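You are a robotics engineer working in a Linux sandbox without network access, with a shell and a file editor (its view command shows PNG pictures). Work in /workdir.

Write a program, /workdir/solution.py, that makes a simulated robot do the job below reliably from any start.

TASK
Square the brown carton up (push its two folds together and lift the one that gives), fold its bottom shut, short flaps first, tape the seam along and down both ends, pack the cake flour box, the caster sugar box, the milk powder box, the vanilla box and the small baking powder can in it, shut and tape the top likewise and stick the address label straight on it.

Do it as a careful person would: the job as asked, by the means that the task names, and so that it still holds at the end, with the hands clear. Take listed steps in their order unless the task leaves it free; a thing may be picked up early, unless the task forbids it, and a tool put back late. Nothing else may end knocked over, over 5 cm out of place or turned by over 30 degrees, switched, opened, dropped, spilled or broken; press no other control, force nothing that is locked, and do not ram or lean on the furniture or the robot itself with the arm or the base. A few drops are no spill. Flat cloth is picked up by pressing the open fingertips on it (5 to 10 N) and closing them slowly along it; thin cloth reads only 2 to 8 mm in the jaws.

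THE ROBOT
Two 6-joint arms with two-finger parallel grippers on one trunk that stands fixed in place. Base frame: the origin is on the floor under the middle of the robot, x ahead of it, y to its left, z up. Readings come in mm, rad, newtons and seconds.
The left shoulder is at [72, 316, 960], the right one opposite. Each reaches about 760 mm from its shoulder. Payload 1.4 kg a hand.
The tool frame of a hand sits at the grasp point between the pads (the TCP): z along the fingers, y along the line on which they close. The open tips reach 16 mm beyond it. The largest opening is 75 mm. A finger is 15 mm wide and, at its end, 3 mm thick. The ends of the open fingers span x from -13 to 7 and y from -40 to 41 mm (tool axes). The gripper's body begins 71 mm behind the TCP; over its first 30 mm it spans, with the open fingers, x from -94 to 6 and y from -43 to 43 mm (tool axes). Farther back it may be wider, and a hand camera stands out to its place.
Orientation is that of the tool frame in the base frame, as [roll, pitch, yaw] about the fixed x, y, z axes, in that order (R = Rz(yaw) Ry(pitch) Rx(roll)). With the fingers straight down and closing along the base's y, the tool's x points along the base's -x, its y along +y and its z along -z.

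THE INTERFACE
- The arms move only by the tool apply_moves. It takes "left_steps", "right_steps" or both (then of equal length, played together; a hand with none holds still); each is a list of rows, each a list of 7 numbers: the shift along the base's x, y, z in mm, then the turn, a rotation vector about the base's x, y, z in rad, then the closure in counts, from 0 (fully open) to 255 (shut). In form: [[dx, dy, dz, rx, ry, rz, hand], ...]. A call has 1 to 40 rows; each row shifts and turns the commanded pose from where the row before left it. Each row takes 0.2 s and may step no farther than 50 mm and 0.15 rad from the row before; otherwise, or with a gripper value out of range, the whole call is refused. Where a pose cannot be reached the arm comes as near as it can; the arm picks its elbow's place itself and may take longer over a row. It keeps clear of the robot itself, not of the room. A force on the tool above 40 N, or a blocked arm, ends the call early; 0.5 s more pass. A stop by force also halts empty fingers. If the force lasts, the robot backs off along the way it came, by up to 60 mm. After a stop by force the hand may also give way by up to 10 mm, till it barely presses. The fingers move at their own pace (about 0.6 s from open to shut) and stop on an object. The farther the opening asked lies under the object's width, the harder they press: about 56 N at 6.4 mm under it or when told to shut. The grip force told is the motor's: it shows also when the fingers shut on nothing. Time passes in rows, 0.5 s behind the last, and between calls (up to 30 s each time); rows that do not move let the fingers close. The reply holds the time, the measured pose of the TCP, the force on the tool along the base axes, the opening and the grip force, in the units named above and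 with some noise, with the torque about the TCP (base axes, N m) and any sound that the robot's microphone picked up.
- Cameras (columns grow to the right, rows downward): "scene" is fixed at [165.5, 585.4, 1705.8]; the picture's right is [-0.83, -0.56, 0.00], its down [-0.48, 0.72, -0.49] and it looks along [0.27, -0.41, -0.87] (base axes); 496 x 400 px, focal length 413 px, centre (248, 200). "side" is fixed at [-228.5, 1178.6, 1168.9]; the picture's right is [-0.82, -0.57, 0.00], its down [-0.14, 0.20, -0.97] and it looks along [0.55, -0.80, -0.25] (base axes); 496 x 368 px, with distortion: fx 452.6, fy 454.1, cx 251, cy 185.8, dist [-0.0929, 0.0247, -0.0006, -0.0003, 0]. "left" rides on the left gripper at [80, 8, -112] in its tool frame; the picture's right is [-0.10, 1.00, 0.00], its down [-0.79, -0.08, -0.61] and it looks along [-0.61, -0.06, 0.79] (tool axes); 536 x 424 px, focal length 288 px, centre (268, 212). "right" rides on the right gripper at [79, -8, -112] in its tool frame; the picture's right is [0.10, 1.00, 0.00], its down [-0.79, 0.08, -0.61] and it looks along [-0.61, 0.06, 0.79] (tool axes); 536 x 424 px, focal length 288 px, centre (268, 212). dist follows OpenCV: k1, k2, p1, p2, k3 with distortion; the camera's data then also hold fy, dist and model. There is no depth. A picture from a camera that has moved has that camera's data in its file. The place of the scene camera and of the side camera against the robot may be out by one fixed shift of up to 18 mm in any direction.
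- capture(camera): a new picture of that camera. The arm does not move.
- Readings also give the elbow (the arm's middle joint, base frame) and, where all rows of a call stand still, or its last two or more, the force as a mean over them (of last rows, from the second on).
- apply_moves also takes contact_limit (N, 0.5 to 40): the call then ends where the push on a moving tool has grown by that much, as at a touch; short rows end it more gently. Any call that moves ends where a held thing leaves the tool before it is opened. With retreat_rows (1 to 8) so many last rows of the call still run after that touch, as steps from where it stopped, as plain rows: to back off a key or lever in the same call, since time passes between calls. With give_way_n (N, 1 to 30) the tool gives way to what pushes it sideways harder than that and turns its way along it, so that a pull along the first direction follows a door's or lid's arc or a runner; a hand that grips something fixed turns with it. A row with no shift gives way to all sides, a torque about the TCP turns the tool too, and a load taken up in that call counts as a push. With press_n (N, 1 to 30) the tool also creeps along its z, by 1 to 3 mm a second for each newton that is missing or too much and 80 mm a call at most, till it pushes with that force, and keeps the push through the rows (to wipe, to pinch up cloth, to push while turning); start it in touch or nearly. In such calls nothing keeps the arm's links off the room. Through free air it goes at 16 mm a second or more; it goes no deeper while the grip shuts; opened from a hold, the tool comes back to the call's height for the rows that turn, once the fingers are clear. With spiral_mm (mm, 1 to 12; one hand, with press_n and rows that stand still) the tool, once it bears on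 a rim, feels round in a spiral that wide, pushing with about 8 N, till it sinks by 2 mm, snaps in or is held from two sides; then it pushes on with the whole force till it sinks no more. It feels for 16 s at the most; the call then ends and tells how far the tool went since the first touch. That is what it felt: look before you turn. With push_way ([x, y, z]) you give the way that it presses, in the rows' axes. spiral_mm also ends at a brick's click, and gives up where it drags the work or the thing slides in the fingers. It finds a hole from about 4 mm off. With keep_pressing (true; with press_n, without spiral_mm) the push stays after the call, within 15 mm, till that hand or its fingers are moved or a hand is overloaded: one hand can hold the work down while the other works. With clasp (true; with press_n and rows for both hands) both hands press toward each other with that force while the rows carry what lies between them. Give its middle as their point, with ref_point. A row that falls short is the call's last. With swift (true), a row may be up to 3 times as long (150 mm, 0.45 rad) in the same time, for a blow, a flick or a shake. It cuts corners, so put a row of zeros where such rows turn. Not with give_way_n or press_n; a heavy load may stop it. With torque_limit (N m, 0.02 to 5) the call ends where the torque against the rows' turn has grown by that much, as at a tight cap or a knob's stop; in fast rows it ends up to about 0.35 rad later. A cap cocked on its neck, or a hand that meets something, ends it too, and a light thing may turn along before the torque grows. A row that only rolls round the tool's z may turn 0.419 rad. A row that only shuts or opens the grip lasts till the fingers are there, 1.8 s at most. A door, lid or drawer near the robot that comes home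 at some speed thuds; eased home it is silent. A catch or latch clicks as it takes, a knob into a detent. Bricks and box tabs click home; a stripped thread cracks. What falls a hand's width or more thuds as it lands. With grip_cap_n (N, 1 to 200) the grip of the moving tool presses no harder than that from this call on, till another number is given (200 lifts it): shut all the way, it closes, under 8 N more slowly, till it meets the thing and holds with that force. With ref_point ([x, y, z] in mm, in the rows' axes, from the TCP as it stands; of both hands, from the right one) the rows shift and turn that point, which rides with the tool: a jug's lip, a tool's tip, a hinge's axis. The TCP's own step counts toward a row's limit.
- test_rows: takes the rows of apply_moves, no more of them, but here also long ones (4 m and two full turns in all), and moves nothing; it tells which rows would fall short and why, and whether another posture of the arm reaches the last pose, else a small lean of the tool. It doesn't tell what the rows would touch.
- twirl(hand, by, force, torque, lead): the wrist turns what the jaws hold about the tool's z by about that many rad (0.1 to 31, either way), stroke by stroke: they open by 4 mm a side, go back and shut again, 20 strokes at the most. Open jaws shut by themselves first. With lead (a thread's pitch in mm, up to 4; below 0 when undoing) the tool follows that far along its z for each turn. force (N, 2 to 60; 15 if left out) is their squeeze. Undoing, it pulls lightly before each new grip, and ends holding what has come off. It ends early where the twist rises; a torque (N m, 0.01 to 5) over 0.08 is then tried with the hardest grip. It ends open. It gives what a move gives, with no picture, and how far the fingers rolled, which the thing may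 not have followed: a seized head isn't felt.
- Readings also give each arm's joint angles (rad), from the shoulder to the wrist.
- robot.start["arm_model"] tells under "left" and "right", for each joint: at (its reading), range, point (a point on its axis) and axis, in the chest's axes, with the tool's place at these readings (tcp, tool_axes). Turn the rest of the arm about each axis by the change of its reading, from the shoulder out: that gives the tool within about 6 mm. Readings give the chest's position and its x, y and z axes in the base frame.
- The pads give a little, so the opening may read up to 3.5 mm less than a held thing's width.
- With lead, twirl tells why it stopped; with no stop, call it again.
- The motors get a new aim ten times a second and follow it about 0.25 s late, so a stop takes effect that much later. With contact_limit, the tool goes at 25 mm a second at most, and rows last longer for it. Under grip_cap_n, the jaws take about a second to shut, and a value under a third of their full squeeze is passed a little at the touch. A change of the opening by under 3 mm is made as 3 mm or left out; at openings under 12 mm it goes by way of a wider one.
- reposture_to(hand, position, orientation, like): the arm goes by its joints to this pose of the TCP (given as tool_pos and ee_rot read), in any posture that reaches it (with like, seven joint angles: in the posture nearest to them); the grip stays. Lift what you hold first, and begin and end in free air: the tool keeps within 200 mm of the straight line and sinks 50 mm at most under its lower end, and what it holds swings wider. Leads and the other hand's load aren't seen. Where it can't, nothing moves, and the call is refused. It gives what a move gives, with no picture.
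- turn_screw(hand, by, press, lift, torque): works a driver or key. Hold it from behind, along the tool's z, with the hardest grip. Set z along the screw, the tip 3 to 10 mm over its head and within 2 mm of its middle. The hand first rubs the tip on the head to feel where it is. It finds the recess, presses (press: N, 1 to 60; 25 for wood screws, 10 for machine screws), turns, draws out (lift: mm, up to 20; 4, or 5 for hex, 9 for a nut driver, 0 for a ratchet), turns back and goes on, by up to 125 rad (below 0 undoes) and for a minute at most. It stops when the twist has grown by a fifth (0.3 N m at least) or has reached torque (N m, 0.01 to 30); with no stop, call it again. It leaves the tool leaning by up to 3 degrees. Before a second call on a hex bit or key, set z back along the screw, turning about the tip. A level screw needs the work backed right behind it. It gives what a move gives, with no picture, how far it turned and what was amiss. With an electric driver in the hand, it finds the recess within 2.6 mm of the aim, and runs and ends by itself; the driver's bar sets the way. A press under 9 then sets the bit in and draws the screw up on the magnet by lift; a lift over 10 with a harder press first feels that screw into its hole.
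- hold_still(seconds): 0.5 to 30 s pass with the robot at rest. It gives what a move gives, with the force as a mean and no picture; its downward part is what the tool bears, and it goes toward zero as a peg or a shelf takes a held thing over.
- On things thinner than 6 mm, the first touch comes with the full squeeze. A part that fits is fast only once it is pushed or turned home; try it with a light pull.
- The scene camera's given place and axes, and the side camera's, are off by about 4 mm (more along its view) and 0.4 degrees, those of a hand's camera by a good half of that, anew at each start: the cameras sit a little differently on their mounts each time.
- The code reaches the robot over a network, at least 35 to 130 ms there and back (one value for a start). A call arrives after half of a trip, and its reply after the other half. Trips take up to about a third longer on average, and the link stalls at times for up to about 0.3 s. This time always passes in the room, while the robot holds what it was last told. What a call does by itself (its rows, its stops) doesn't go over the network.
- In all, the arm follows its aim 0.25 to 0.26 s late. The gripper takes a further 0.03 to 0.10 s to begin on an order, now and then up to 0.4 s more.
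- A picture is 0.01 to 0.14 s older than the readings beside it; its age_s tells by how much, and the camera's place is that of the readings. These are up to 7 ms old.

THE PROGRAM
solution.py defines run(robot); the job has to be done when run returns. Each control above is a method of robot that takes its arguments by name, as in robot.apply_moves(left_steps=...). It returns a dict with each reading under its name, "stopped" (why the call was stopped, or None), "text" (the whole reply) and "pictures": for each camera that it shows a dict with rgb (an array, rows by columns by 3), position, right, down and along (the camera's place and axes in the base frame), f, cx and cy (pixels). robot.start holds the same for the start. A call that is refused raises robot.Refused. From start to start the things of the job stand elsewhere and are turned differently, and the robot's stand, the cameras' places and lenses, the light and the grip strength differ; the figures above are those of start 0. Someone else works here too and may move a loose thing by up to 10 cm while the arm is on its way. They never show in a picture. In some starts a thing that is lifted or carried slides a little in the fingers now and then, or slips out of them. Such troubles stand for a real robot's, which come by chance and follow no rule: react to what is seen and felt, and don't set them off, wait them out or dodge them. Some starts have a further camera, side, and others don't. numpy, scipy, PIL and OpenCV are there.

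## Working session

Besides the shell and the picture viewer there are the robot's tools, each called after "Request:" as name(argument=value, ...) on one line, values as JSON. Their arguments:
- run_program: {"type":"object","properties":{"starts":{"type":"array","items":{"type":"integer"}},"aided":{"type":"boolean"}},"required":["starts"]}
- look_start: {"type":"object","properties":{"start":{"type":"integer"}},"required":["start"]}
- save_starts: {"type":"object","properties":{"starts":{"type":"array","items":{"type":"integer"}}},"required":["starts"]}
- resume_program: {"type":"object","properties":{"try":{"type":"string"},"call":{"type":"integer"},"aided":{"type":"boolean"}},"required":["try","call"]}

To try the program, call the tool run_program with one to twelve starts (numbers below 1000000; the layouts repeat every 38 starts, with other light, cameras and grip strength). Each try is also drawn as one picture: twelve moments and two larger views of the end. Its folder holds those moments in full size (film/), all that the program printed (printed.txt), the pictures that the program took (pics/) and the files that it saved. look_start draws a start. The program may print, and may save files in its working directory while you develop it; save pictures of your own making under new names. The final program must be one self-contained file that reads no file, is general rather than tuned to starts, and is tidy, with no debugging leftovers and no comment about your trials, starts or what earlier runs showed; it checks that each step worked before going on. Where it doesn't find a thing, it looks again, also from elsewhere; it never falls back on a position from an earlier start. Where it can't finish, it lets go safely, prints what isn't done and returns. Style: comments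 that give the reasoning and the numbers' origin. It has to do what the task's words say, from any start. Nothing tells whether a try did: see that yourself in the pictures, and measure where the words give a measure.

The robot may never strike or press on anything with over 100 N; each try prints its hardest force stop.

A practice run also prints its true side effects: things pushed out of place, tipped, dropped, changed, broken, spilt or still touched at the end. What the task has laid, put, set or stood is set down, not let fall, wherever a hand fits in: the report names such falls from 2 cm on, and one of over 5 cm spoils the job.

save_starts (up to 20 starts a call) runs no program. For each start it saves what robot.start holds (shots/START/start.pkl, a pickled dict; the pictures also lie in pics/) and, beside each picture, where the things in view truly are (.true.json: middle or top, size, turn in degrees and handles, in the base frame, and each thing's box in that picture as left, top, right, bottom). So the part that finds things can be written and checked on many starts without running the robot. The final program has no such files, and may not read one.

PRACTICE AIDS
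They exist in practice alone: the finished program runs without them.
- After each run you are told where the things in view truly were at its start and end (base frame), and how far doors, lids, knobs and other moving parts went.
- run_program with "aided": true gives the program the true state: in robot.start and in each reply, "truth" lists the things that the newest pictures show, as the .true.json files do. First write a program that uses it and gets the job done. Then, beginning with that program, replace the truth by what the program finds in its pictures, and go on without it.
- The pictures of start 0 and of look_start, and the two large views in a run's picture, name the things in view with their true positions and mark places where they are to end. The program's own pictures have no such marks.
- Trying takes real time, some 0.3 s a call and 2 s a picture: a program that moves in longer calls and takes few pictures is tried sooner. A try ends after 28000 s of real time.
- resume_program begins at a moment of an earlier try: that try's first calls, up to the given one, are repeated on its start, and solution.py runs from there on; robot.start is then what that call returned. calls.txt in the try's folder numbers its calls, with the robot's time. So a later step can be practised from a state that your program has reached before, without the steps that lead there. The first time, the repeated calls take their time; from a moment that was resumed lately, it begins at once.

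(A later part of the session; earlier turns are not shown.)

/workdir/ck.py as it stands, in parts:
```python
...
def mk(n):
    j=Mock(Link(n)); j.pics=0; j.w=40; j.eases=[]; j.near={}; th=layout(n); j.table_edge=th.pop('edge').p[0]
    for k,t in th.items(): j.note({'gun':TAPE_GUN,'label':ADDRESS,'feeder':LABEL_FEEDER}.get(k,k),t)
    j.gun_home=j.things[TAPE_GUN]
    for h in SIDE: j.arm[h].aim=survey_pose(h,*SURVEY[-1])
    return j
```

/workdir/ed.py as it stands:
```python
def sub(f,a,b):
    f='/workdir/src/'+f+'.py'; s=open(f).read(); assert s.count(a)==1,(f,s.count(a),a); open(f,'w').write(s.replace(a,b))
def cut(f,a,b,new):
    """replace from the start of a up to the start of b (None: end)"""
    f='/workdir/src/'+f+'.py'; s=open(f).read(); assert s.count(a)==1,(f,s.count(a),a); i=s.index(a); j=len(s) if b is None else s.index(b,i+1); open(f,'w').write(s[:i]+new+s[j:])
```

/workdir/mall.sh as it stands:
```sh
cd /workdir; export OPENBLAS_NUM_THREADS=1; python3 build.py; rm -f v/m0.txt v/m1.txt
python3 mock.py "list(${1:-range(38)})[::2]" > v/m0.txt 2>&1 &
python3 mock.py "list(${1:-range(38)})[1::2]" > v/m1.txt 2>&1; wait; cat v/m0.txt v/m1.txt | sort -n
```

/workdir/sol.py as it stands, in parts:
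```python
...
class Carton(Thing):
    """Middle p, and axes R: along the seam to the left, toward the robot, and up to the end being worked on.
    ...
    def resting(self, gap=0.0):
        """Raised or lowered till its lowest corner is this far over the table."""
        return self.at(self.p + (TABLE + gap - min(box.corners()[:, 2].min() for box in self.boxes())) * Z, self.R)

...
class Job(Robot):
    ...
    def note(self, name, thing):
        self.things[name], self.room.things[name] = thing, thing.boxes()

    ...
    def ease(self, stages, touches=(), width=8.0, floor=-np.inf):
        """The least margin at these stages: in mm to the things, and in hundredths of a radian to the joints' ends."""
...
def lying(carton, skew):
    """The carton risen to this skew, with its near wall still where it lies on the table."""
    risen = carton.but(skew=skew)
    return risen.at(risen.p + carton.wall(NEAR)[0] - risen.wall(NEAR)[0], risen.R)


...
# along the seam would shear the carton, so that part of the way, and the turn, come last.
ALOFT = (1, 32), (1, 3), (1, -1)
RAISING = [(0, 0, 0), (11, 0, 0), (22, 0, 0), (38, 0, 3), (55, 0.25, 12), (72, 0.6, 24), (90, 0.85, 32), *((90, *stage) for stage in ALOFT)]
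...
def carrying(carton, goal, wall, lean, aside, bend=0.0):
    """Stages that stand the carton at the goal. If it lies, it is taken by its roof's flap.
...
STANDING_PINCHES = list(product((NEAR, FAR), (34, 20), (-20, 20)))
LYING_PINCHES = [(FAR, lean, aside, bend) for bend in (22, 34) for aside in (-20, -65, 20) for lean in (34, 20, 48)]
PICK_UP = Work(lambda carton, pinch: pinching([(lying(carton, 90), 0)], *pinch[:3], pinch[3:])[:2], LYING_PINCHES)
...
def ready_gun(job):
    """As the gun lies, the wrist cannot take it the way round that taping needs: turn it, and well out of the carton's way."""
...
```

```bash
cd /workdir && OPENBLAS_NUM_THREADS=1 python3 - <<'E'
from ck import *
for n,p,g in ((23,(450,202,90),(430,60,120)),(5,(461,142,83),(442,40,115))):
    j=mk(n); ready_gun(j); c=lying(j.carton,92).put(*p); j.note(CARTON,c)
    up=Carton(c.p, np.column_stack([c.along, -c.away, Z])).resting(); goal=up.put(*g)
    for pinch in LYING_PINCHES+[(FAR,l,a,46) for l in (34,48) for a in (-20,-65)]:
        E=[j.ease([s]) for s in carrying(c,goal,*pinch)]
        if min(E[:2])>-9: print(n,pinch[1:],np.int32(np.minimum(E,30)))
E
```

```text
23 (20, -65, 22) [  0   7  18  30  30  30  20 -54 -60 -46 -33  30]
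23 (34, -20, 34) [-6  3 20 28 27 27 27  2 16 27 28 30]
23 (20, -20, 34) [  2  11  26  30  30  30  27 -32 -29 -14  -1  30]
23 (34, -65, 34) [  0  10  25  27  27  27  27 -16 -11   3  15  30]
23 (20, -65, 34) [ 13  21  30  30  30  30  20 -54 -60 -46 -33  30]
23 (48, -65, 34) [-8 -5 -6 -6 -7 -7 -7 -7 -7 -7 -4 30]
23 (34, 20, 34) [-7  2 19 30 30 30 30 16 30 30 30 30]
23 (20, 20, 34) [ -3   4  21  30  30  30  28 -24  -4  11  24  30]
23 (48, 20, 34) [-3  7 23 30 30 30 30 30 30 30 30 30]
23 (34, -20, 46) [11 22 29 28 28 27 27  2 16 27 28 30]
23 (34, -65, 46) [ 16  27  29  27  27  27  27 -16 -11   3  15  30]
23 (48, -20, 46) [ 8  5  4  4  4  3  3  3  3  3  2 30]
23 (48, -65, 46) [ 7 -3 -5 -6 -6 -7 -7 -7 -7 -7 -4 30]
5 (20, -20, 22) [ -6   5  17  30  30  30   9 -60 -52 -38 -24  30]
5 (34, -65, 22) [ -5   8  18  27  27  27  20 -44 -34 -20  -7  30]
5 (20, -65, 22) [  7  17  27  30  30  30  -5 -82 -82 -68 -55  30]
5 (34, -20, 34) [  0  13  28  28  27  27  27 -26  -7   7  21  30]
5 (20, -20, 34) [  9  20  30  30  30  30   9 -60 -52 -38 -24  30]
5 (48, -20, 34) [-2  4  4  3  3  3  3  3  3  3  2 30]
5 (34, -65, 34) [  7  20  27  27  27  27  20 -44 -34 -20  -7  30]
5 (20, -65, 34) [ 20  30  30  30  30  30  -5 -82 -82 -68 -55  30]
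5 (48, -65, 34) [ 1 -5 -6 -6 -7 -7 -7 -7 -7 -7 -4 30]
5 (34, 20, 34) [ -2  10  26  30  30  30  30 -12  14  30  30  30]
5 (20, 20, 34) [  1  13  29  30  30  30  19 -42 -27 -12   1  30]
5 (48, 20, 34) [ 0 15 30 30 30 30 30 20 30 30 30 30]
5 (34, -20, 46) [ 18  30  29  28  28  27  27 -26  -7   7  21  30]
5 (34, -65, 46) [ 24  30  29  27  27  27  20 -44 -34 -20  -7  30]
5 (48, -20, 46) [14  5  4  4  4  3  3  3  3  3  2 30]
5 (48, -65, 46) [16 -3 -5 -6 -6 -7 -7 -7 -7 -7 -4 30]
```

```bash
cd /workdir && OPENBLAS_NUM_THREADS=1 python3 - <<'E'
from ed import *
cut('h_erect','ALOFT = (1, 32)','SAG = 4','''LANDING = (1, 26), (1, 3), (1, -1)
RAISING = [(0, 0, 0), (11, 0, 0), (22, 0, 0), (38, 0, 3), (55, 0.35, 14), (72, 0.75, 24), *((90, *stage) for stage in LANDING)]
HOISTING = [(0, 0, 0), (0, 0, 10), (0, 0, 26), *((0, *stage) for stage in LANDING)]
''')
sub('h_erect','for bend in (22, 34) for aside in (-20, -65, 20) for lean in (34, 20, 48)]','for bend in (22, 32, 40) for aside in (-20, -55, 20) for lean in (34, 22, 44)]')
E
UPTO=4 bash mall.sh 2>&1 | cut -c1-150 | grep -v "| low | near |"; cat src/l_pack.py src/m_label.py
```

```text
13 e287 from 502,18,95 494,107,95 454,0,110 | low open_folds=3 | near | 12s
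15 e233 from 397,73,88 400,162,88 394,80,120 | low open_folds=5 | near | 12s
28 e245 from 425,22,90 425,111,90 418,40,115 | low | near go:r|board=1 | 11s
35 e213 from 438,-63,91 437,26,91 406,20,115 | low | near go:r|board=1 | 7s
# ----------------------------------------------------------------------------------------------
# Packing. The hand is 200 mm long with its camera, so the flaps are first bent out of its way.
# ----------------------------------------------------------------------------------------------
def spreading(carton, hand, tilt, angle, gap=0.0, height=0.0, force=0.0):
    """The left fingertip inside the far flap, the right one inside the near flap."""
    wall = FAR if hand == LEFT else NEAR
    (crease, way, _), inward = carton.flap(wall, angle), -carton.wall(wall)[1]
    R = rot(cross(Z, inward), -10) @ from_the_end(hand, carton.along, tilt)
    return *touching(crease + 52 * way + gap * inward + height * Z, inward, R), -force * inward


SPREAD = {hand: Work(lambda carton, tilt, hand=hand: [{hand: spreading(carton, hand, tilt, 0, 15, 45)}, {hand: spreading(carton, hand, tilt, -22)}],
                     (33, 40)) for hand in SIDE}
SPLAY = Work(lambda carton, *tilts: [{hand: shifted(short_flap_splay(carton, hand, angle, tilt, gap), height * Z) for hand, tilt in zip(SIDE, tilts)}
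                                     for angle, gap, height in ((0, 20, 45), (-52, 0, 0))], (12, 24), (26, 38, 14))
OPENING = [*SPREAD.values(), SPLAY]


def spread_long_flaps(job):
    """Leaning in ever so little, they would jam the short flaps."""
    arrange(job, SPREAD.values(), [SPLAY, *PACKING])
    carton, tilts = job.carton, {hand: job.choose(SPREAD[hand])[0] for hand in SIDE}

    def stage(angle, *more):
        return {hand: spreading(carton, hand, tilts[hand], angle, *more) for hand in SIDE}

    for arm in job.arm.values():
        arm.grip, arm.touch = SHUT, TIP
    job.approach({hand: pose[:2] for hand, pose in stage(None, 15, 45).items()})
    job.lead_both(stage(None, 15), stage(None, 6), stage(-22, 0, 0, 6), speed=60, wait=2)
    job.pause(CREEP / 2)
    job.lead_both(stage(None, 4), stage(None, 8, 45), speed=70)
    job.locate(CARTON, carton.folded(near=-8, far=-8))
    require(max(job.carton.flaps[UP, NEAR], job.carton.flaps[UP, FAR]) < 1, "a long flap still leans in")


def splay_short_flaps(job):
    """To their stop at 45 degrees, from where they come back to 25. That takes some 6 N."""
    arrange(job, [SPLAY], PACKING)
    carton, tilts = job.carton, dict(zip(SIDE, job.choose(SPLAY)))

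    def stage(angle, gap=0.0, height=0.0, force=0.0):
        return {hand: (*shifted(short_flap_splay(carton, hand, angle, tilts[hand], gap), height * Z), force * carton.flap(hand, angle)[2])
                for hand in SIDE}

    job.approach({hand: pose[:2] for hand, pose in stage(None, 20, 45).items()})
    first = min(carton.flaps[UP, hand] for hand in SIDE)
    job.lead_both(stage(None, 16), stage(None), *(stage(first + share * (-52 - first), force=7 * share) for share in np.linspace(0.2, 1, 5)),
                  speed=70, wait=2)
    job.pause(CREEP / 2)
    job.lead_both(stage(-40, force=2), stage(-25), stage(-25, 25, 30), speed=90)
    job.locate(CARTON, carton.folded(left=-24, right=-24))
    require(max(job.carton.flaps[UP, hand] for hand in SIDE) < -14, "a short flap is still in the way")


# Where the goods go, in this order: along the seam, away from the robot, and over the carton's floor.
# The boxes lie lengthwise in two rows with room for a finger between them; the can stands on the flour.
SLOTS = {FLOUR: (-45, 36, 0), SUGAR: (-35, -37, 0), MILK: (59, -40, 0), VANILLA: (60, 40, 0), CAN: (-8, 38, 40)}
GOODS_GRIP = 16     # N: twenty times the heaviest box's weight, and gentle on card


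def size_of(name):
    return GOODS[name].bulk[0].size


def slot(carton, name, lean=0.0):
    """A good in its place; leant, its top tips toward the carton's middle and it stands on its inner edge."""
    (along, away, height), size = SLOTS[name], size_of(name)
    middle = carton.p + along * carton.along + away * carton.away + (height + size[2] / 2 + CARD - HIGH / 2) * Z
    edge, tip = np.sign(away) * size[1] / 2 * carton.away + size[2] / 2 * Z, rot(carton.along, -np.sign(away) * lean)
    return GOODS[name].at(middle - edge + tip @ edge, tip @ np.column_stack([carton.along, -carton.away, Z]))


def goods_grasp(good, pitch, offset, depth=17.0):
    """Across the good's width, the tips so deep; pitched, so that the hand's body rises clear of the right flap."""
    return good.p + good.R @ vec(offset, 0, good.bulk[0].size[2] / 2 + 16 - depth), good.R @ rot(Y, pitch) @ frame(-Z, x=X)


def lowering(carton, name, lean, grasp, heights):
    good = slot(carton, name, lean)
    return [shifted(goods_grasp(good, *grasp), min(height, 185 - SLOTS[name][2]) * good.R[:, 2]) for height in heights]


PACKING = [Work(lambda carton, name=name: [{LEFT: pose} for pose in lowering(carton, name, 12, (25, 0), (0, 185))]) for name in SLOTS]


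def way_in(job, name):
    """The lean, and the grasp's pitch and offset, that keep the hand farthest from the carton and what is in it."""
    boxes = job.carton.boxes() + [box for packed in job.packed for box in slot(job.carton, packed).boxes()]

    def score(choice):
        poses = lowering(job.carton, name, choice[0], choice[1:], (0, 25, 50, 80, 110, 185))
        gap = min(gaps(arm_balls(LEFT, joints_for(LEFT, *pose)[0], size_of(name)[1] + 6), boxes).min() for pose in poses[:-1])
        return min(gap, 8) - 0.05 * choice[0] - 0.1 * choice[2] + 300 * min(0, *(job.arm[LEFT].room(pose) - 0.05 for pose in poses))

    return max(product((10, 14, 18), range(30, 4, -5), (0,) if name == CAN else (0, 12, 22)), key=score)


def picking(good, pitch, offset, turn, cant):
    """Poses at a good, and before and over it. A hand that is canted sideways reaches farther; the good then tips into line."""
    good = good.changed(vec(0, 0, 0, 0, 0, turn))
    pose, tip = goods_grasp(good, pitch, offset), rot(good.R[:, 0], cant)
    grasp = with_point(pose[0] + pose[1] @ TIP, tip @ pose[1])
    return grasp, shifted(grasp, 32 * tip[:, 2]), shifted(grasp, 42 * tip[:, 2] + 15 * Z)


def best_picking(job, name, pitch, offset):
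    """The turn of the hand, its cant, and the spare opening of the jaws that leave the most room."""
    def score(choice):
        turn, cant, spare = choice
        stages = [{LEFT: pose} for pose in picking(job.things[name], pitch, offset, turn, cant)]
        return min(EASY, job.ease(stages, (name, "tray", "table"), size_of(name)[1] + spare)) + spare / 4 - abs(cant) / 4

    return max(product(range(0, 360, 20 if name == CAN else 180), (0, -7, 7, -14, 14, -20, 20), (22, 14)), key=score)


def has_good(job, name):
    return abs(job.arm[LEFT].width + 1 - size_of(name)[1]) < 4


def let_go_of(job, name):
    arm, wider = job.arm[LEFT], jaws(max(size_of(name)[1] + 9, job.arm[LEFT].width + 6))
    arm.held, arm.load = None, (0.0, 0 * Z)
    job.grip({LEFT: wider}, wait=3)
    job.grip({LEFT: wider}, wait=1, grip_cap_n=200)


def pack(job, name):
    waiting = [work for other, work in zip(SLOTS, PACKING) if other not in job.packed]
    arrange(job, waiting[:1], waiting)
    arm, size, good = job.arm[LEFT], size_of(name), job.things[name]
    lean, pitch, offset = way_in(job, name)
    turn, cant, spare = best_picking(job, name, pitch, offset)
    grasp, before, over = picking(good, pitch, offset, turn, cant)
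    depth = 17 + size[1] / 2 * sind(abs(cant))
    high, low, down, clear = lowering(job.carton, name, lean, (pitch, offset, depth), (185, 25, -1, 175))
    arm.grip, arm.touch = jaws(size[1] + spare), 0 * Z
    job.approach({LEFT: over}, name)
    job.lead(LEFT, before, wait=1)
    job.settle(LEFT, tries=2)
    job.lead(LEFT, grasp, speed=60, wait=1)
    try:
        job.grip({LEFT: SHUT}, wait=6, grip_cap_n=GOODS_GRIP)
        require(has_good(job, name), "the fingers missed it")
        held = Box(*hold_of(good, goods_grasp(good, pitch, offset, depth)), size)
        # The goods weigh about as much as water does, less two fifths.
        arm.held, arm.load = np.column_stack([held.corners(), np.full(8, 4)]), (size.prod() / 170000, held.p)
        del job.room.things[name]
        job.lead(LEFT, before, over, speed=100)
        job.approach({LEFT: high})
        require(has_good(job, name), "it slipped out of the fingers")
        job.lead(LEFT, low, speed=90, wait=1)
        job.settle(LEFT, tries=1)
        job.lead(LEFT, down, speed=40, wait=1)
    except Trouble:
        if has_good(job, name):
            job.withdraw()
            job.travel({LEFT: over})
            job.lead(LEFT, before, grasp, speed=60, wait=2)
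        let_go_of(job, name)
        job.note(name, good)
        raise
    let_go_of(job, name)
    job.packed.append(name)
    del job.things[name]
    job.lead(LEFT, clear, speed=100)
    job.look(LEFT)
    job.locate(CARTON)


def pack_goods(job):
    def look_for(name):
        job.locate(CARTON)
        if name not in job.packed:
            job.locate(name, hands=[LEFT])

    job.attempt("spread the long flaps", lambda: spread_long_flaps(job))
    job.attempt("splay the short flaps", lambda: splay_short_flaps(job))
    for name in SLOTS:
        job.attempt(f"pack the {name}", lambda: pack(job, name), lambda: look_for(name), lambda: name in job.packed)
# ----------------------------------------------------------------------------------------------
# The label. As the leaflet shows it: lengthwise on one long flap, centred, from the edge to the seam.
# ----------------------------------------------------------------------------------------------
LABEL_LENGTH, LABEL_BITE = 114.0, 12.0    # deeper than that, the jaws would catch the feeder's peel bar


def label_pinch(label, skew, pitch):
    """The jaws over and under the label's free end."""
    return with_point(label.p + label.R @ vec(LABEL_BITE - LABEL_LENGTH / 2, 0, 1), label.R @ rot(Z, skew) @ rot(Y, pitch) @ frame(X, y=Z))


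def label_place(carton):
    """On the long flap to the right, its free end toward the robot."""
    along = carton.along * np.sign(carton.along[0])
    return LABEL.at(carton.top + 36 * cross(along, Z), np.column_stack([along, cross(Z, along), Z]))


def laying(carton, hold, back, height):
    """The hand with the label's far end dipped by 25 degrees, the pinched end so far back from its place and over it."""
    place = label_place(carton)
    R = place.R @ rot(Y, 25) @ hold.T
    return with_point(place.p + place.R @ vec(LABEL_BITE - LABEL_LENGTH / 2 - back, 0, height), R)


def label_press(carton, tilt, along, height):
    place = label_place(carton)
    return touching(place.p + place.R @ vec(along, 0, height), Z, pointing(tilt, azimuth(place.p - vec(60, -300, 0))))


# The far end touches first; then the hand comes down on an arc about it, opens a little and draws back.
LAYING_ARC = (-18, 85), (-16, 52), (-7, 35), (-2, 20), (0, 6)
DRAWING_BACK = (12, 9), (40, 10), (60, 50)


PINCHING = Work(lambda label, skew, pitch: [{RIGHT: shifted(label_pinch(label, skew, pitch), by)} for by in
                                            (0 * Z, -42 * label.R @ rot(Z, skew) @ X, 100 * Z - 30 * label.R[:, 0])],
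                (15, 8, 0), (35, 45, 55), touches=(ADDRESS, LABEL_FEEDER), width=36)
PRESSING = Work(lambda carton, tilt: [{RIGHT: label_press(carton, tilt, along, height)} for along, height in ((-45, 0), (45, 0), (0, 40))],
                (20, 32, 44), touches=(ADDRESS,))


def lay_label(job):
    label, arm = job.locate(ADDRESS, hands=[RIGHT]), job.arm[RIGHT]
    skew, pitch = job.choose(PINCHING, label)
    pinch, way = label_pinch(label, skew, pitch), label.R @ rot(Z, skew) @ X
    hold = pinch[1].T @ label.R
    works = [Work(lambda carton: [{RIGHT: laying(carton, hold, *place)} for place in LAYING_ARC[::4] + DRAWING_BACK[1:]]), PRESSING]
    if not job.suits(works, job.carton):
        turn_round(job, job.standing_place(works, [], job.carton, range(25, 81, 5)))
    arm.grip, arm.touch = jaws(36), TIP
    job.approach({RIGHT: shifted(pinch, -42 * way)}, ADDRESS)
    job.lead(RIGHT, pinch, speed=40, wait=1)
    job.grip({RIGHT: SHUT}, wait=5)
    require(arm.width < 2, "the fingers caught the feeder")
    del job.room.things[ADDRESS]
    arm.held = carried(np.array(list(product((-50, 0, 50), (-30, 30), (-8,), (16.0,)))), *hold_of(label, pinch))
    job.lead(RIGHT, *(shifted(pinch, height * Z - back * way) for height, back in ((12, 10), (52, 30), (100, 30))), speed=35)
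    job.look(RIGHT)
    carton = job.carton
    job.travel({RIGHT: laying(carton, hold, *LAYING_ARC[0])})
    job.settle(RIGHT, tries=2)
    job.look(RIGHT)
    job.lead(RIGHT, *(laying(carton, hold, *place) for place in LAYING_ARC[1:]), speed=30, wait=1)
    job.grip({RIGHT: jaws(10)}, wait=4)
    arm.held = None
    job.lead(RIGHT, *(laying(carton, hold, *place) for place in DRAWING_BACK), speed=30)
    job.locate(ADDRESS, label_place(carton))


def press_label(job):
    carton, arm, (tilt,) = job.carton, job.arm[RIGHT], job.choose(PRESSING)
    arm.grip, arm.touch = SHUT, TIP
    job.approach({RIGHT: label_press(carton, tilt, 0, 40)})
    for along in (38, 0, -38):
        job.lead(RIGHT, *((*label_press(carton, tilt, along, height), -force * Z) for height, force in ((15, 0), (-2, 0), (-2, 7))), speed=40, wait=3)
        job.lead(RIGHT, (*label_press(carton, tilt, along, 0), 0 * Z), label_press(carton, tilt, along, 15), speed=60)
    job.lead(RIGHT, label_press(carton, tilt, -38, 40))
    job.locate(ADDRESS)


def stick_label(job):
    on_feeder = job.things[ADDRESS]
    job.attempt("lay the label on", lambda: lay_label(job), lambda: job.locate(ADDRESS, on_feeder, hands=[RIGHT]))
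    job.attempt("press the label down", lambda: press_label(job))
```

```bash
cd /workdir && tail -n 22 runs/072_start68/log.txt | cut -c1-200; grep -E "grip_gun|release_gun|slide_gun|take_gun|put_gun" runs/072_start68/moves.txt | cut -c1-130 | head -24; cat src/c_sight.py
```

```text
#176 attempt:11 gun (629,-380,777) az-71 m0.95/1v 0s d(1,-0,0) yaw1.4 tilt0
While trying to take the tape gun: the right arm cannot reach [ 578. -373.  897.].
#180 attempt:11 gun (629,-380,777) az-71 m0.95/1v 0s d(1,-0,0) yaw1.4 tilt0
While trying to tape the seam: could not take the tape gun.
#185 attempt:11 carton (507,-8,863) az112 sk89 88,85,45,47 m0.59/2v 2s d(1,-1,-3) r(-0,1,0.1) sk0 0,-3,-2,-0
While trying to take the tape gun: the right arm cannot reach [ 585. -300.  908.].
#189 attempt:11 gun (628,-383,777) az-71 m0.95/1v 0s d(0,-3,0) yaw1.0 tilt0
While trying to take the tape gun: the right arm cannot reach [ 578. -375.  897.].
#193 attempt:11 gun (628,-383,777) az-71 m0.95/1v 0s d(0,-3,0) yaw1.0 tilt0
While trying to take the tape gun: the right arm cannot reach [ 578. -375.  897.].
#197 attempt:11 gun (629,-381,778) az-71 m0.95/1v 0s d(1,-1,1) yaw1.2 tilt0
While trying to tape the seam: could not take the tape gun.
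#202 attempt:11 carton (507,-8,863) az112 sk89 88,85,45,47 m0.58/2v 1s d(1,-1,-4) r(-0,1,0.1) sk0 0,-2,-2,-0
While trying to take the tape gun: the right arm cannot reach [ 585. -301.  908.].
#206 attempt:11 gun (629,-383,777) az-71 m0.94/1v 0s d(0,-3,0) yaw1.1 tilt0
While trying to take the tape gun: the right arm cannot reach [ 578. -375.  897.].
#210 attempt:11 gun (629,-382,778) az-71 m0.94/1v 0s d(0,-2,1) yaw1.0 tilt0
While trying to take the tape gun: the right arm cannot reach [ 578. -375.  897.].
#214 attempt:11 gun (628,-382,777) az-71 m0.96/1v 0s d(0,-2,0) yaw1.1 tilt0
While trying to tape the seam: could not take the tape gun.
#219 attempt:11 carton (507,-7,862) az112 sk89 88,85,45,47 m0.59/2v 2s d(1,-0,-4) r(-0,1,0.1) sk-0 0,-3,-2,-0
FAILED taping the bottom Trouble('could not tape the seam') ['tape_bottom:2562', 'tape_seam:2106', 'attempt:1496']
35 grip_gun:3  r[ 482 -402  835] e[-3  0  2] r[0 0 1] F[-5  0  0] w50.0
39 grip_gun:4  r[ 483 -400  790] e[-1  3 -4] r[0 0 0] F[1 0 2] w50.0
42 grip_gun:6  r[ 485 -401  764] e[0 1 1] r[0 0 0] F[ 0 -1  2] w50.0
44 slide_gun:3  r[ 552 -321  765] e[-3  4  2] r[0 1 0] F[-7  0  1] w22.0
46 release_gun:3  r[ 562 -324  837] e[ 7  0 -6] r[ 0 -1  0] F[1 0 0] w49.7
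47 release_gun:4  r[ 443 -384  998] e[ 1  2 -2] r[ 1  1 -1] F[ 4 -1  1] w0.0
158 grip_gun:3  l[ 377  478 1023] e[ 0  0 -3] r[0 1 0] F[3 2 2] w0.0 r[ 555 -358  825] e[-1 -1 -2] r[ 0  0 -1] F[-7  1 -1] w50.4
162 grip_gun:4  r[ 553 -357  790] e[-3  0  3] r[0 1 0] F[1 0 6] w50.0
165 grip_gun:6  r[ 580 -358  786] e[24 -1 29] r[ 0 -6  0] F[-3  1 14] w50.0
172 grip_gun:3  r[ 440 -383  987] e[12 -2 -9] r[0 0 1] F[ 4 -1  2] w0.0
176 grip_gun:3  r[ 474 -386  991] e[ 9 -2 -5] r[-1 -1  1] F[-5  1 -3] w0.0
185 grip_gun:3  l[ 394   27 1139] e[1 0 0] r[0 0 0] F[-3  4 -5] w0.0 r[ 380 -135 1047] e[16  6 -3] r[ 1 -2  1] F[4 0 2] w0.0
189 grip_gun:3  r[ 475 -386  990] e[ 9 -4 -5] r[-1 -1  0] F[-5  2 -3] w0.0
193 grip_gun:3  r[ 474 -389  984] e[  9  -5 -11] r[-1  0  0] F[-1  1 -2] w0.0
202 grip_gun:3  l[ 391   27 1139] e[-2  0  2] r[ 0 -1  0] F[-3  4 -5] w0.0 r[ 381 -134 1046] e[17  6 -3] r[ 1 -2  1] F[3 0 2] w0.0
206 grip_gun:3  r[ 475 -388  990] e[10 -5 -5] r[-1 -1  0] F[-4  1 -2] w0.0
210 grip_gun:3  r[ 475 -388  984] e[ 10  -3 -11] r[0 0 0] F[ 0  0 -2] w0.0
# ----------------------------------------------------------------------------------------------
# Seeing: a thing of known shape is laid over the pictures so that its edges fall on theirs.
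# ----------------------------------------------------------------------------------------------
# The twelve edges of a unit cube: their ends, and the normals of the two faces that meet there.
CUBE_FACES = np.array([[a * u, b * v] for u, v in ((Y, Z), (Z, X), (X, Y)) for a, b in product((-1, 1), repeat=2)])
CUBE_ENDS = np.array([[(u + v + s * cross(u, v)) / 2 for s in (-1, 1)] for u, v in CUBE_FACES])


def box_edges(boxes):
    return (np.vstack([box.p + (CUBE_ENDS * box.size) @ box.R.T for box in boxes] + [np.zeros((0, 2, 3))]),
            np.vstack([CUBE_FACES @ box.R.T for box in boxes] + [np.zeros((0, 2, 3))]))


def ring_edges(middle, radius, facing):
    """A level circle as edges of some 6 mm; facing is 1 for a top's rim and -1 for a foot's."""
    count = int(radius)
    angles = np.linspace(0, 2 * np.pi, count + 1)
    out = np.column_stack([np.cos(angles), np.sin(angles), 0 * angles])
    rim = middle + radius / np.cos(np.pi / count) * out
    return np.stack([rim[:-1], rim[1:]], 1), np.stack([(out[:-1] + out[1:]) / 2, np.tile(facing * Z, (count, 1))], 1)


class Thing:
    """A rigid thing. In its own axes: boxes and rings that show as edges, and boxes for its bulk.

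    A coloured one has paint: its hue (degrees), its least saturation, and points that show them.
    """

    paint = None
    spread = (10, 10, 3, 0, 0, 6)    # how far a first guess of its figures (see changed) may be off

    def __init__(self, p, parts=(), rings=(), bulk=None, paint=None):
        self.p, self.R, self.parts, self.bulk, self.paint = vec(*p), np.eye(3), parts, bulk or parts, paint
        self.own_edges = [np.vstack(rows) for rows in zip(box_edges(parts), *(ring_edges(*ring) for ring in rings))]

    def but(self, **changes):
        other = copy(self)
        vars(other).update(changes)
        return other

    def at(self, p, R):
        return self.but(p=p, R=R)

    def changed(self, by):
        """Shifted by the first three figures (mm) and turned by the next three (degrees)."""
        return self.at(self.p + by[:3], turned(np.radians(by[3:6])) @ self.R)

    def placed(self, boxes):
        return [Box(self.p + self.R @ box.p, self.R @ box.R, box.size) for box in boxes]

    def boxes(self):
        return self.placed(self.bulk)

    def solids(self):
        return self.placed(self.parts)

    def edges(self):
        return self.p + self.own_edges[0] @ self.R.T, self.own_edges[1] @ self.R.T

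    def variants(self):
        return [self]

    def matched(self, views, others):
        return fitted(self, self.spread, views, others)

    def refined(self, views, corrected, others):
        return self, corrected


def crossed(starts, ends, boxes):
    """Which of the straight lines from starts to ends touch one of the boxes."""
    if not boxes:
        return np.zeros(len(starts), bool)
    axes, half = np.array([box.R for box in boxes]), np.array([box.size for box in boxes])[:, None] / 2
    start, way = (starts - np.array([box.p for box in boxes])[:, None]) @ axes, (ends - starts) @ axes + 1e-9
    low, high = (-half - start) / way, (half - start) / way
    enter, leave = np.minimum(low, high).max(2), np.maximum(low, high).min(2)
    return ((enter < leave) & (leave > 0) & (enter < 1)).any(0)


class Spots:
    """Points along a thing's edges, step mm apart, but for edges that lie flush with another face."""

    def __init__(self, thing, step=8.0, only=None):
        ends, faces = thing.edges()
        counts = np.round(np.linalg.norm(ends[:, 1] - ends[:, 0], axis=1) / step + 0.05).astype(int)
        counts = np.maximum(counts, np.linalg.norm(ends[:, 1] - ends[:, 0], axis=1) > 5)
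        if only is not None:
            counts *= np.isin(np.arange(len(counts)), only)
        edge = np.repeat(np.arange(len(counts)), counts)
        share = (np.arange(len(edge)) - (np.cumsum(counts) - counts)[edge] + 0.5) / counts[edge]
        points, self.solids = ends[edge, 0] + share[:, None] * (ends[edge, 1] - ends[edge, 0]), thing.solids()
        beyond = [points + 1.2 * faces[edge, k] - 0.6 * faces[edge, 1 - k] for k in (0, 1)]
        kept = ~(crossed(beyond[0], beyond[0], self.solids) | crossed(beyond[1], beyond[1], self.solids))
        self.edge, self.share, self.points, self.faces = edge[kept], share[kept, None], points[kept], faces[edge[kept]]
        self.along = ends[self.edge, 1] - ends[self.edge, 0]
        self.along /= np.linalg.norm(self.along, axis=1, keepdims=True)

    def on(self, thing):
        """The same points, on the thing as changed."""
        ends = thing.edges()[0][self.edge]
        return ends[:, 0] + self.share * (ends[:, 1] - ends[:, 0])

    def unhidden(self, view, others):
        facing = np.einsum("nki,ni->nk", self.faces, view.p - self.points).max(1) > 0
        return facing & ~crossed(self.points + 0.4 * self.faces.sum(1), view.p, self.solids + others)

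    def seen(self, view, others):
        """The numbers of the points that a picture shows, their pixels, and the edges' normals there."""
        pixels = view.project(self.points)
        which = np.flatnonzero(view.shows(pixels) & self.unhidden(view, others))
        along = view.project(self.points[which] + self.along[which]) - pixels[which]
        return which, pixels[which], along[:, ::-1] * [-1, 1] / (np.linalg.norm(along, axis=1, keepdims=True) + 1e-9)


def edge_strength(gradients, normals):
    """How clear an edge with these normals is (0 to 1); the table's grain makes about 0.02 a pixel."""
    x, y = normals[..., :1], normals[..., 1:]
    across, along = gradients[..., :3] * x + gradients[..., 3:] * y, gradients[..., 3:] * x - gradients[..., :3] * y
    steep = np.maximum(np.linalg.norm(across, axis=-1) - 1.5 * np.linalg.norm(along, axis=-1), 0)
    return steep / (steep + 0.035)


def nearest_edges(view, pixels, normals, reach):
    """For each pixel, how far along its normal the likeliest edge within about reach lies, and its strength."""
    offsets = np.arange(-np.ceil(2 * reach) - 1, np.ceil(2 * reach) + 1.1, 0.5 if reach < 2 else 1)
    lines, along = pixels[:, None] + offsets[:, None] * normals[:, None], normals[:, None, ::-1] * [-1, 1]
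    strength = edge_strength(sum(view.gradients_at(lines + k * along) for k in (-2, 0, 2)) / 3, normals[:, None])
    before, here, after = strength[:, :-2], strength[:, 1:-1], strength[:, 2:]
    peaks = here * (here >= before) * (here > after)
    best = np.arange(len(pixels)), (peaks * np.exp(-0.5 * (offsets[1:-1] / reach) ** 2)).argmax(1)
    between_steps = (after - before)[best] / np.maximum(2 * (2 * here - before - after)[best], 1e-6)
    return offsets[1:-1][best[1]] + np.clip(between_steps, -0.5, 0.5) * (offsets[1] - offsets[0]), peaks[best]


def support(thing, views, others, only=None, reach=1.2):
    """The summed strength of the pictures' edges that lie on the thing's, and the number of points seen."""
    spots, total, count = Spots(thing, only=only), 0.0, 0
    for view in views:
        _, pixels, normals = spots.seen(view, others)
        if len(pixels):
            offset, strength = nearest_edges(view, pixels, normals, reach)
            total, count = total + strength @ np.exp(-0.5 * (offset / reach) ** 2), count + len(pixels)
    return total, count


def edge_equations(thing, free, views, others, reach):
    """Normal matrix and gradient of the edges' misfit, over the thing's free figures and the cameras' poses."""
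    spots, count = Spots(thing), int(free.sum())
    slopes = np.stack([spots.on(thing.changed(0.1 * one)) - spots.points for one in np.eye(len(free))[free]], 2) / 0.1
    matrix, gradient = np.zeros((count + 6 * len(views),) * 2), np.zeros(count + 6 * len(views))
    for i, view in enumerate(views):
        which, pixels, normals = spots.seen(view, others)
        if len(which):
            offset, strength = nearest_edges(view, pixels, normals, reach)
            by_point, by_camera = (np.einsum("nk,nki->ni", normals, s) for s in pixel_slopes(view, spots.points[which]))
            rows = np.hstack([np.einsum("ni,nij->nj", by_point, slopes[which]), by_camera])
            weight = strength / (1 + (offset / reach) ** 2) / reach ** 2
            mine = np.r_[:count, count + 6 * i:count + 6 * i + 6]
            matrix[np.ix_(mine, mine)] += rows.T * weight @ rows
            gradient[mine] -= rows.T @ (weight * offset)
    return matrix, gradient


def fitted(thing, spread, views, others, reaches=(4, 3, 3, 2, 2, 1.5, 1.2, 1, 1)):
    """The thing moved onto the edges, and the pictures' poses with the play that this shows.

    spread tells by how much each of the thing's figures may be off.
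    """
    spread = np.asarray(spread, float)
    free, views = spread > 0, [copy(view) for view in views]
    stiffness = block_diag(np.diag(spread[free] ** -2), *(np.linalg.inv(view.doubt) for view in views))
    moved, count = np.zeros(len(stiffness)), int(free.sum())
    for reach in reaches:
        matrix, gradient = edge_equations(thing, free, views, others, reach)
        step = -np.linalg.solve(matrix + stiffness, gradient + stiffness @ moved)
        moved += step
        thing = thing.changed(np.eye(len(free))[free].T @ step[:count])
        for view, own in zip(views, step[count:].reshape(-1, 6)):
            view.p, view.R = view.p + own[:3], turned(own[3:]) @ view.R
    return thing, views


def paint_shown(thing, view, shifts=np.zeros((1, 3))):
    """For each shift, how far the picture has the thing's colour where it would then be (0 to 1)."""
    if thing.paint is None:
        return np.zeros(len(shifts))
    hue, saturation, points = thing.paint
    return view.coloured(view.project(thing.p + points @ thing.R.T + shifts[:, None]), hue, saturation).mean(1)


def likeliest(thing, views, shifts, turns, count):
    """The best few, with their scores, of all places that a thing takes by these shifts and turns (degrees) about the upright."""
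    scores = np.zeros((len(turns), len(shifts)))
    for k, turn in enumerate(turns):
        turned_thing = thing.changed(vec(0, 0, 0, 0, 0, turn))
        spots = Spots(turned_thing, 14.0)
        for view in views:
            which = spots.unhidden(view, [])
            points = spots.points[which] + shifts[:, None]
            middle = spots.points[which] + shifts.mean(0)
            along = view.project(middle + spots.along[which]) - view.project(middle)
            scores[k] += view.near_edges(view.project(points), np.arctan2(along[:, 1], along[:, 0])).sum(1)
            scores[k] += 0.6 * len(middle) * paint_shown(turned_thing, view, shifts)
    found = []
    for _ in range(count):
        k, j = np.unravel_index(scores.argmax(), scores.shape)
        found.append((scores[k, j], thing.changed(np.r_[shifts[j], 0, 0, turns[k]])))
        scores[np.ix_(np.abs(turns - turns[k]) < 7, np.linalg.norm(shifts - shifts[j], axis=1) < 14)] = -np.inf
    return found


def grid(ahead, across, step):
    """Level shifts of up to so many mm ahead or back, and to either side."""
    return np.array(list(product(*(step * np.arange(-int(far / step), int(far / step) + 1) for far in (ahead, across)), [0.0])))


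def merit(thing, views, others):
    """How well the pictures bear a thing out. Chance gives up to 0.4 or so; little in view counts as little."""
    total, seen = np.transpose([support(thing, [view], others) for view in views])
    colour = seen @ [paint_shown(thing, view)[0] for view in views]
    return (total.sum() if thing.paint is None else 0.6 * total.sum() + 0.7 * colour) / (seen.sum() + 15)


def found(thing, views, others, shifts, turns, count=3):
    """The best fit from among the likeliest places, and its merit."""
    guesses = [guess for variant in thing.variants() for guess in likeliest(variant, views, shifts, np.asarray(turns, float), count)]
    fits = [guess.matched(views, others) for _, guess in sorted(guesses, key=lambda pair: -pair[0])[:count]]
    best, corrected = max(fits, key=lambda fit: merit(*fit, others))
    best, corrected = best.refined(views, corrected, others)
    return best, merit(best, corrected, others)
```

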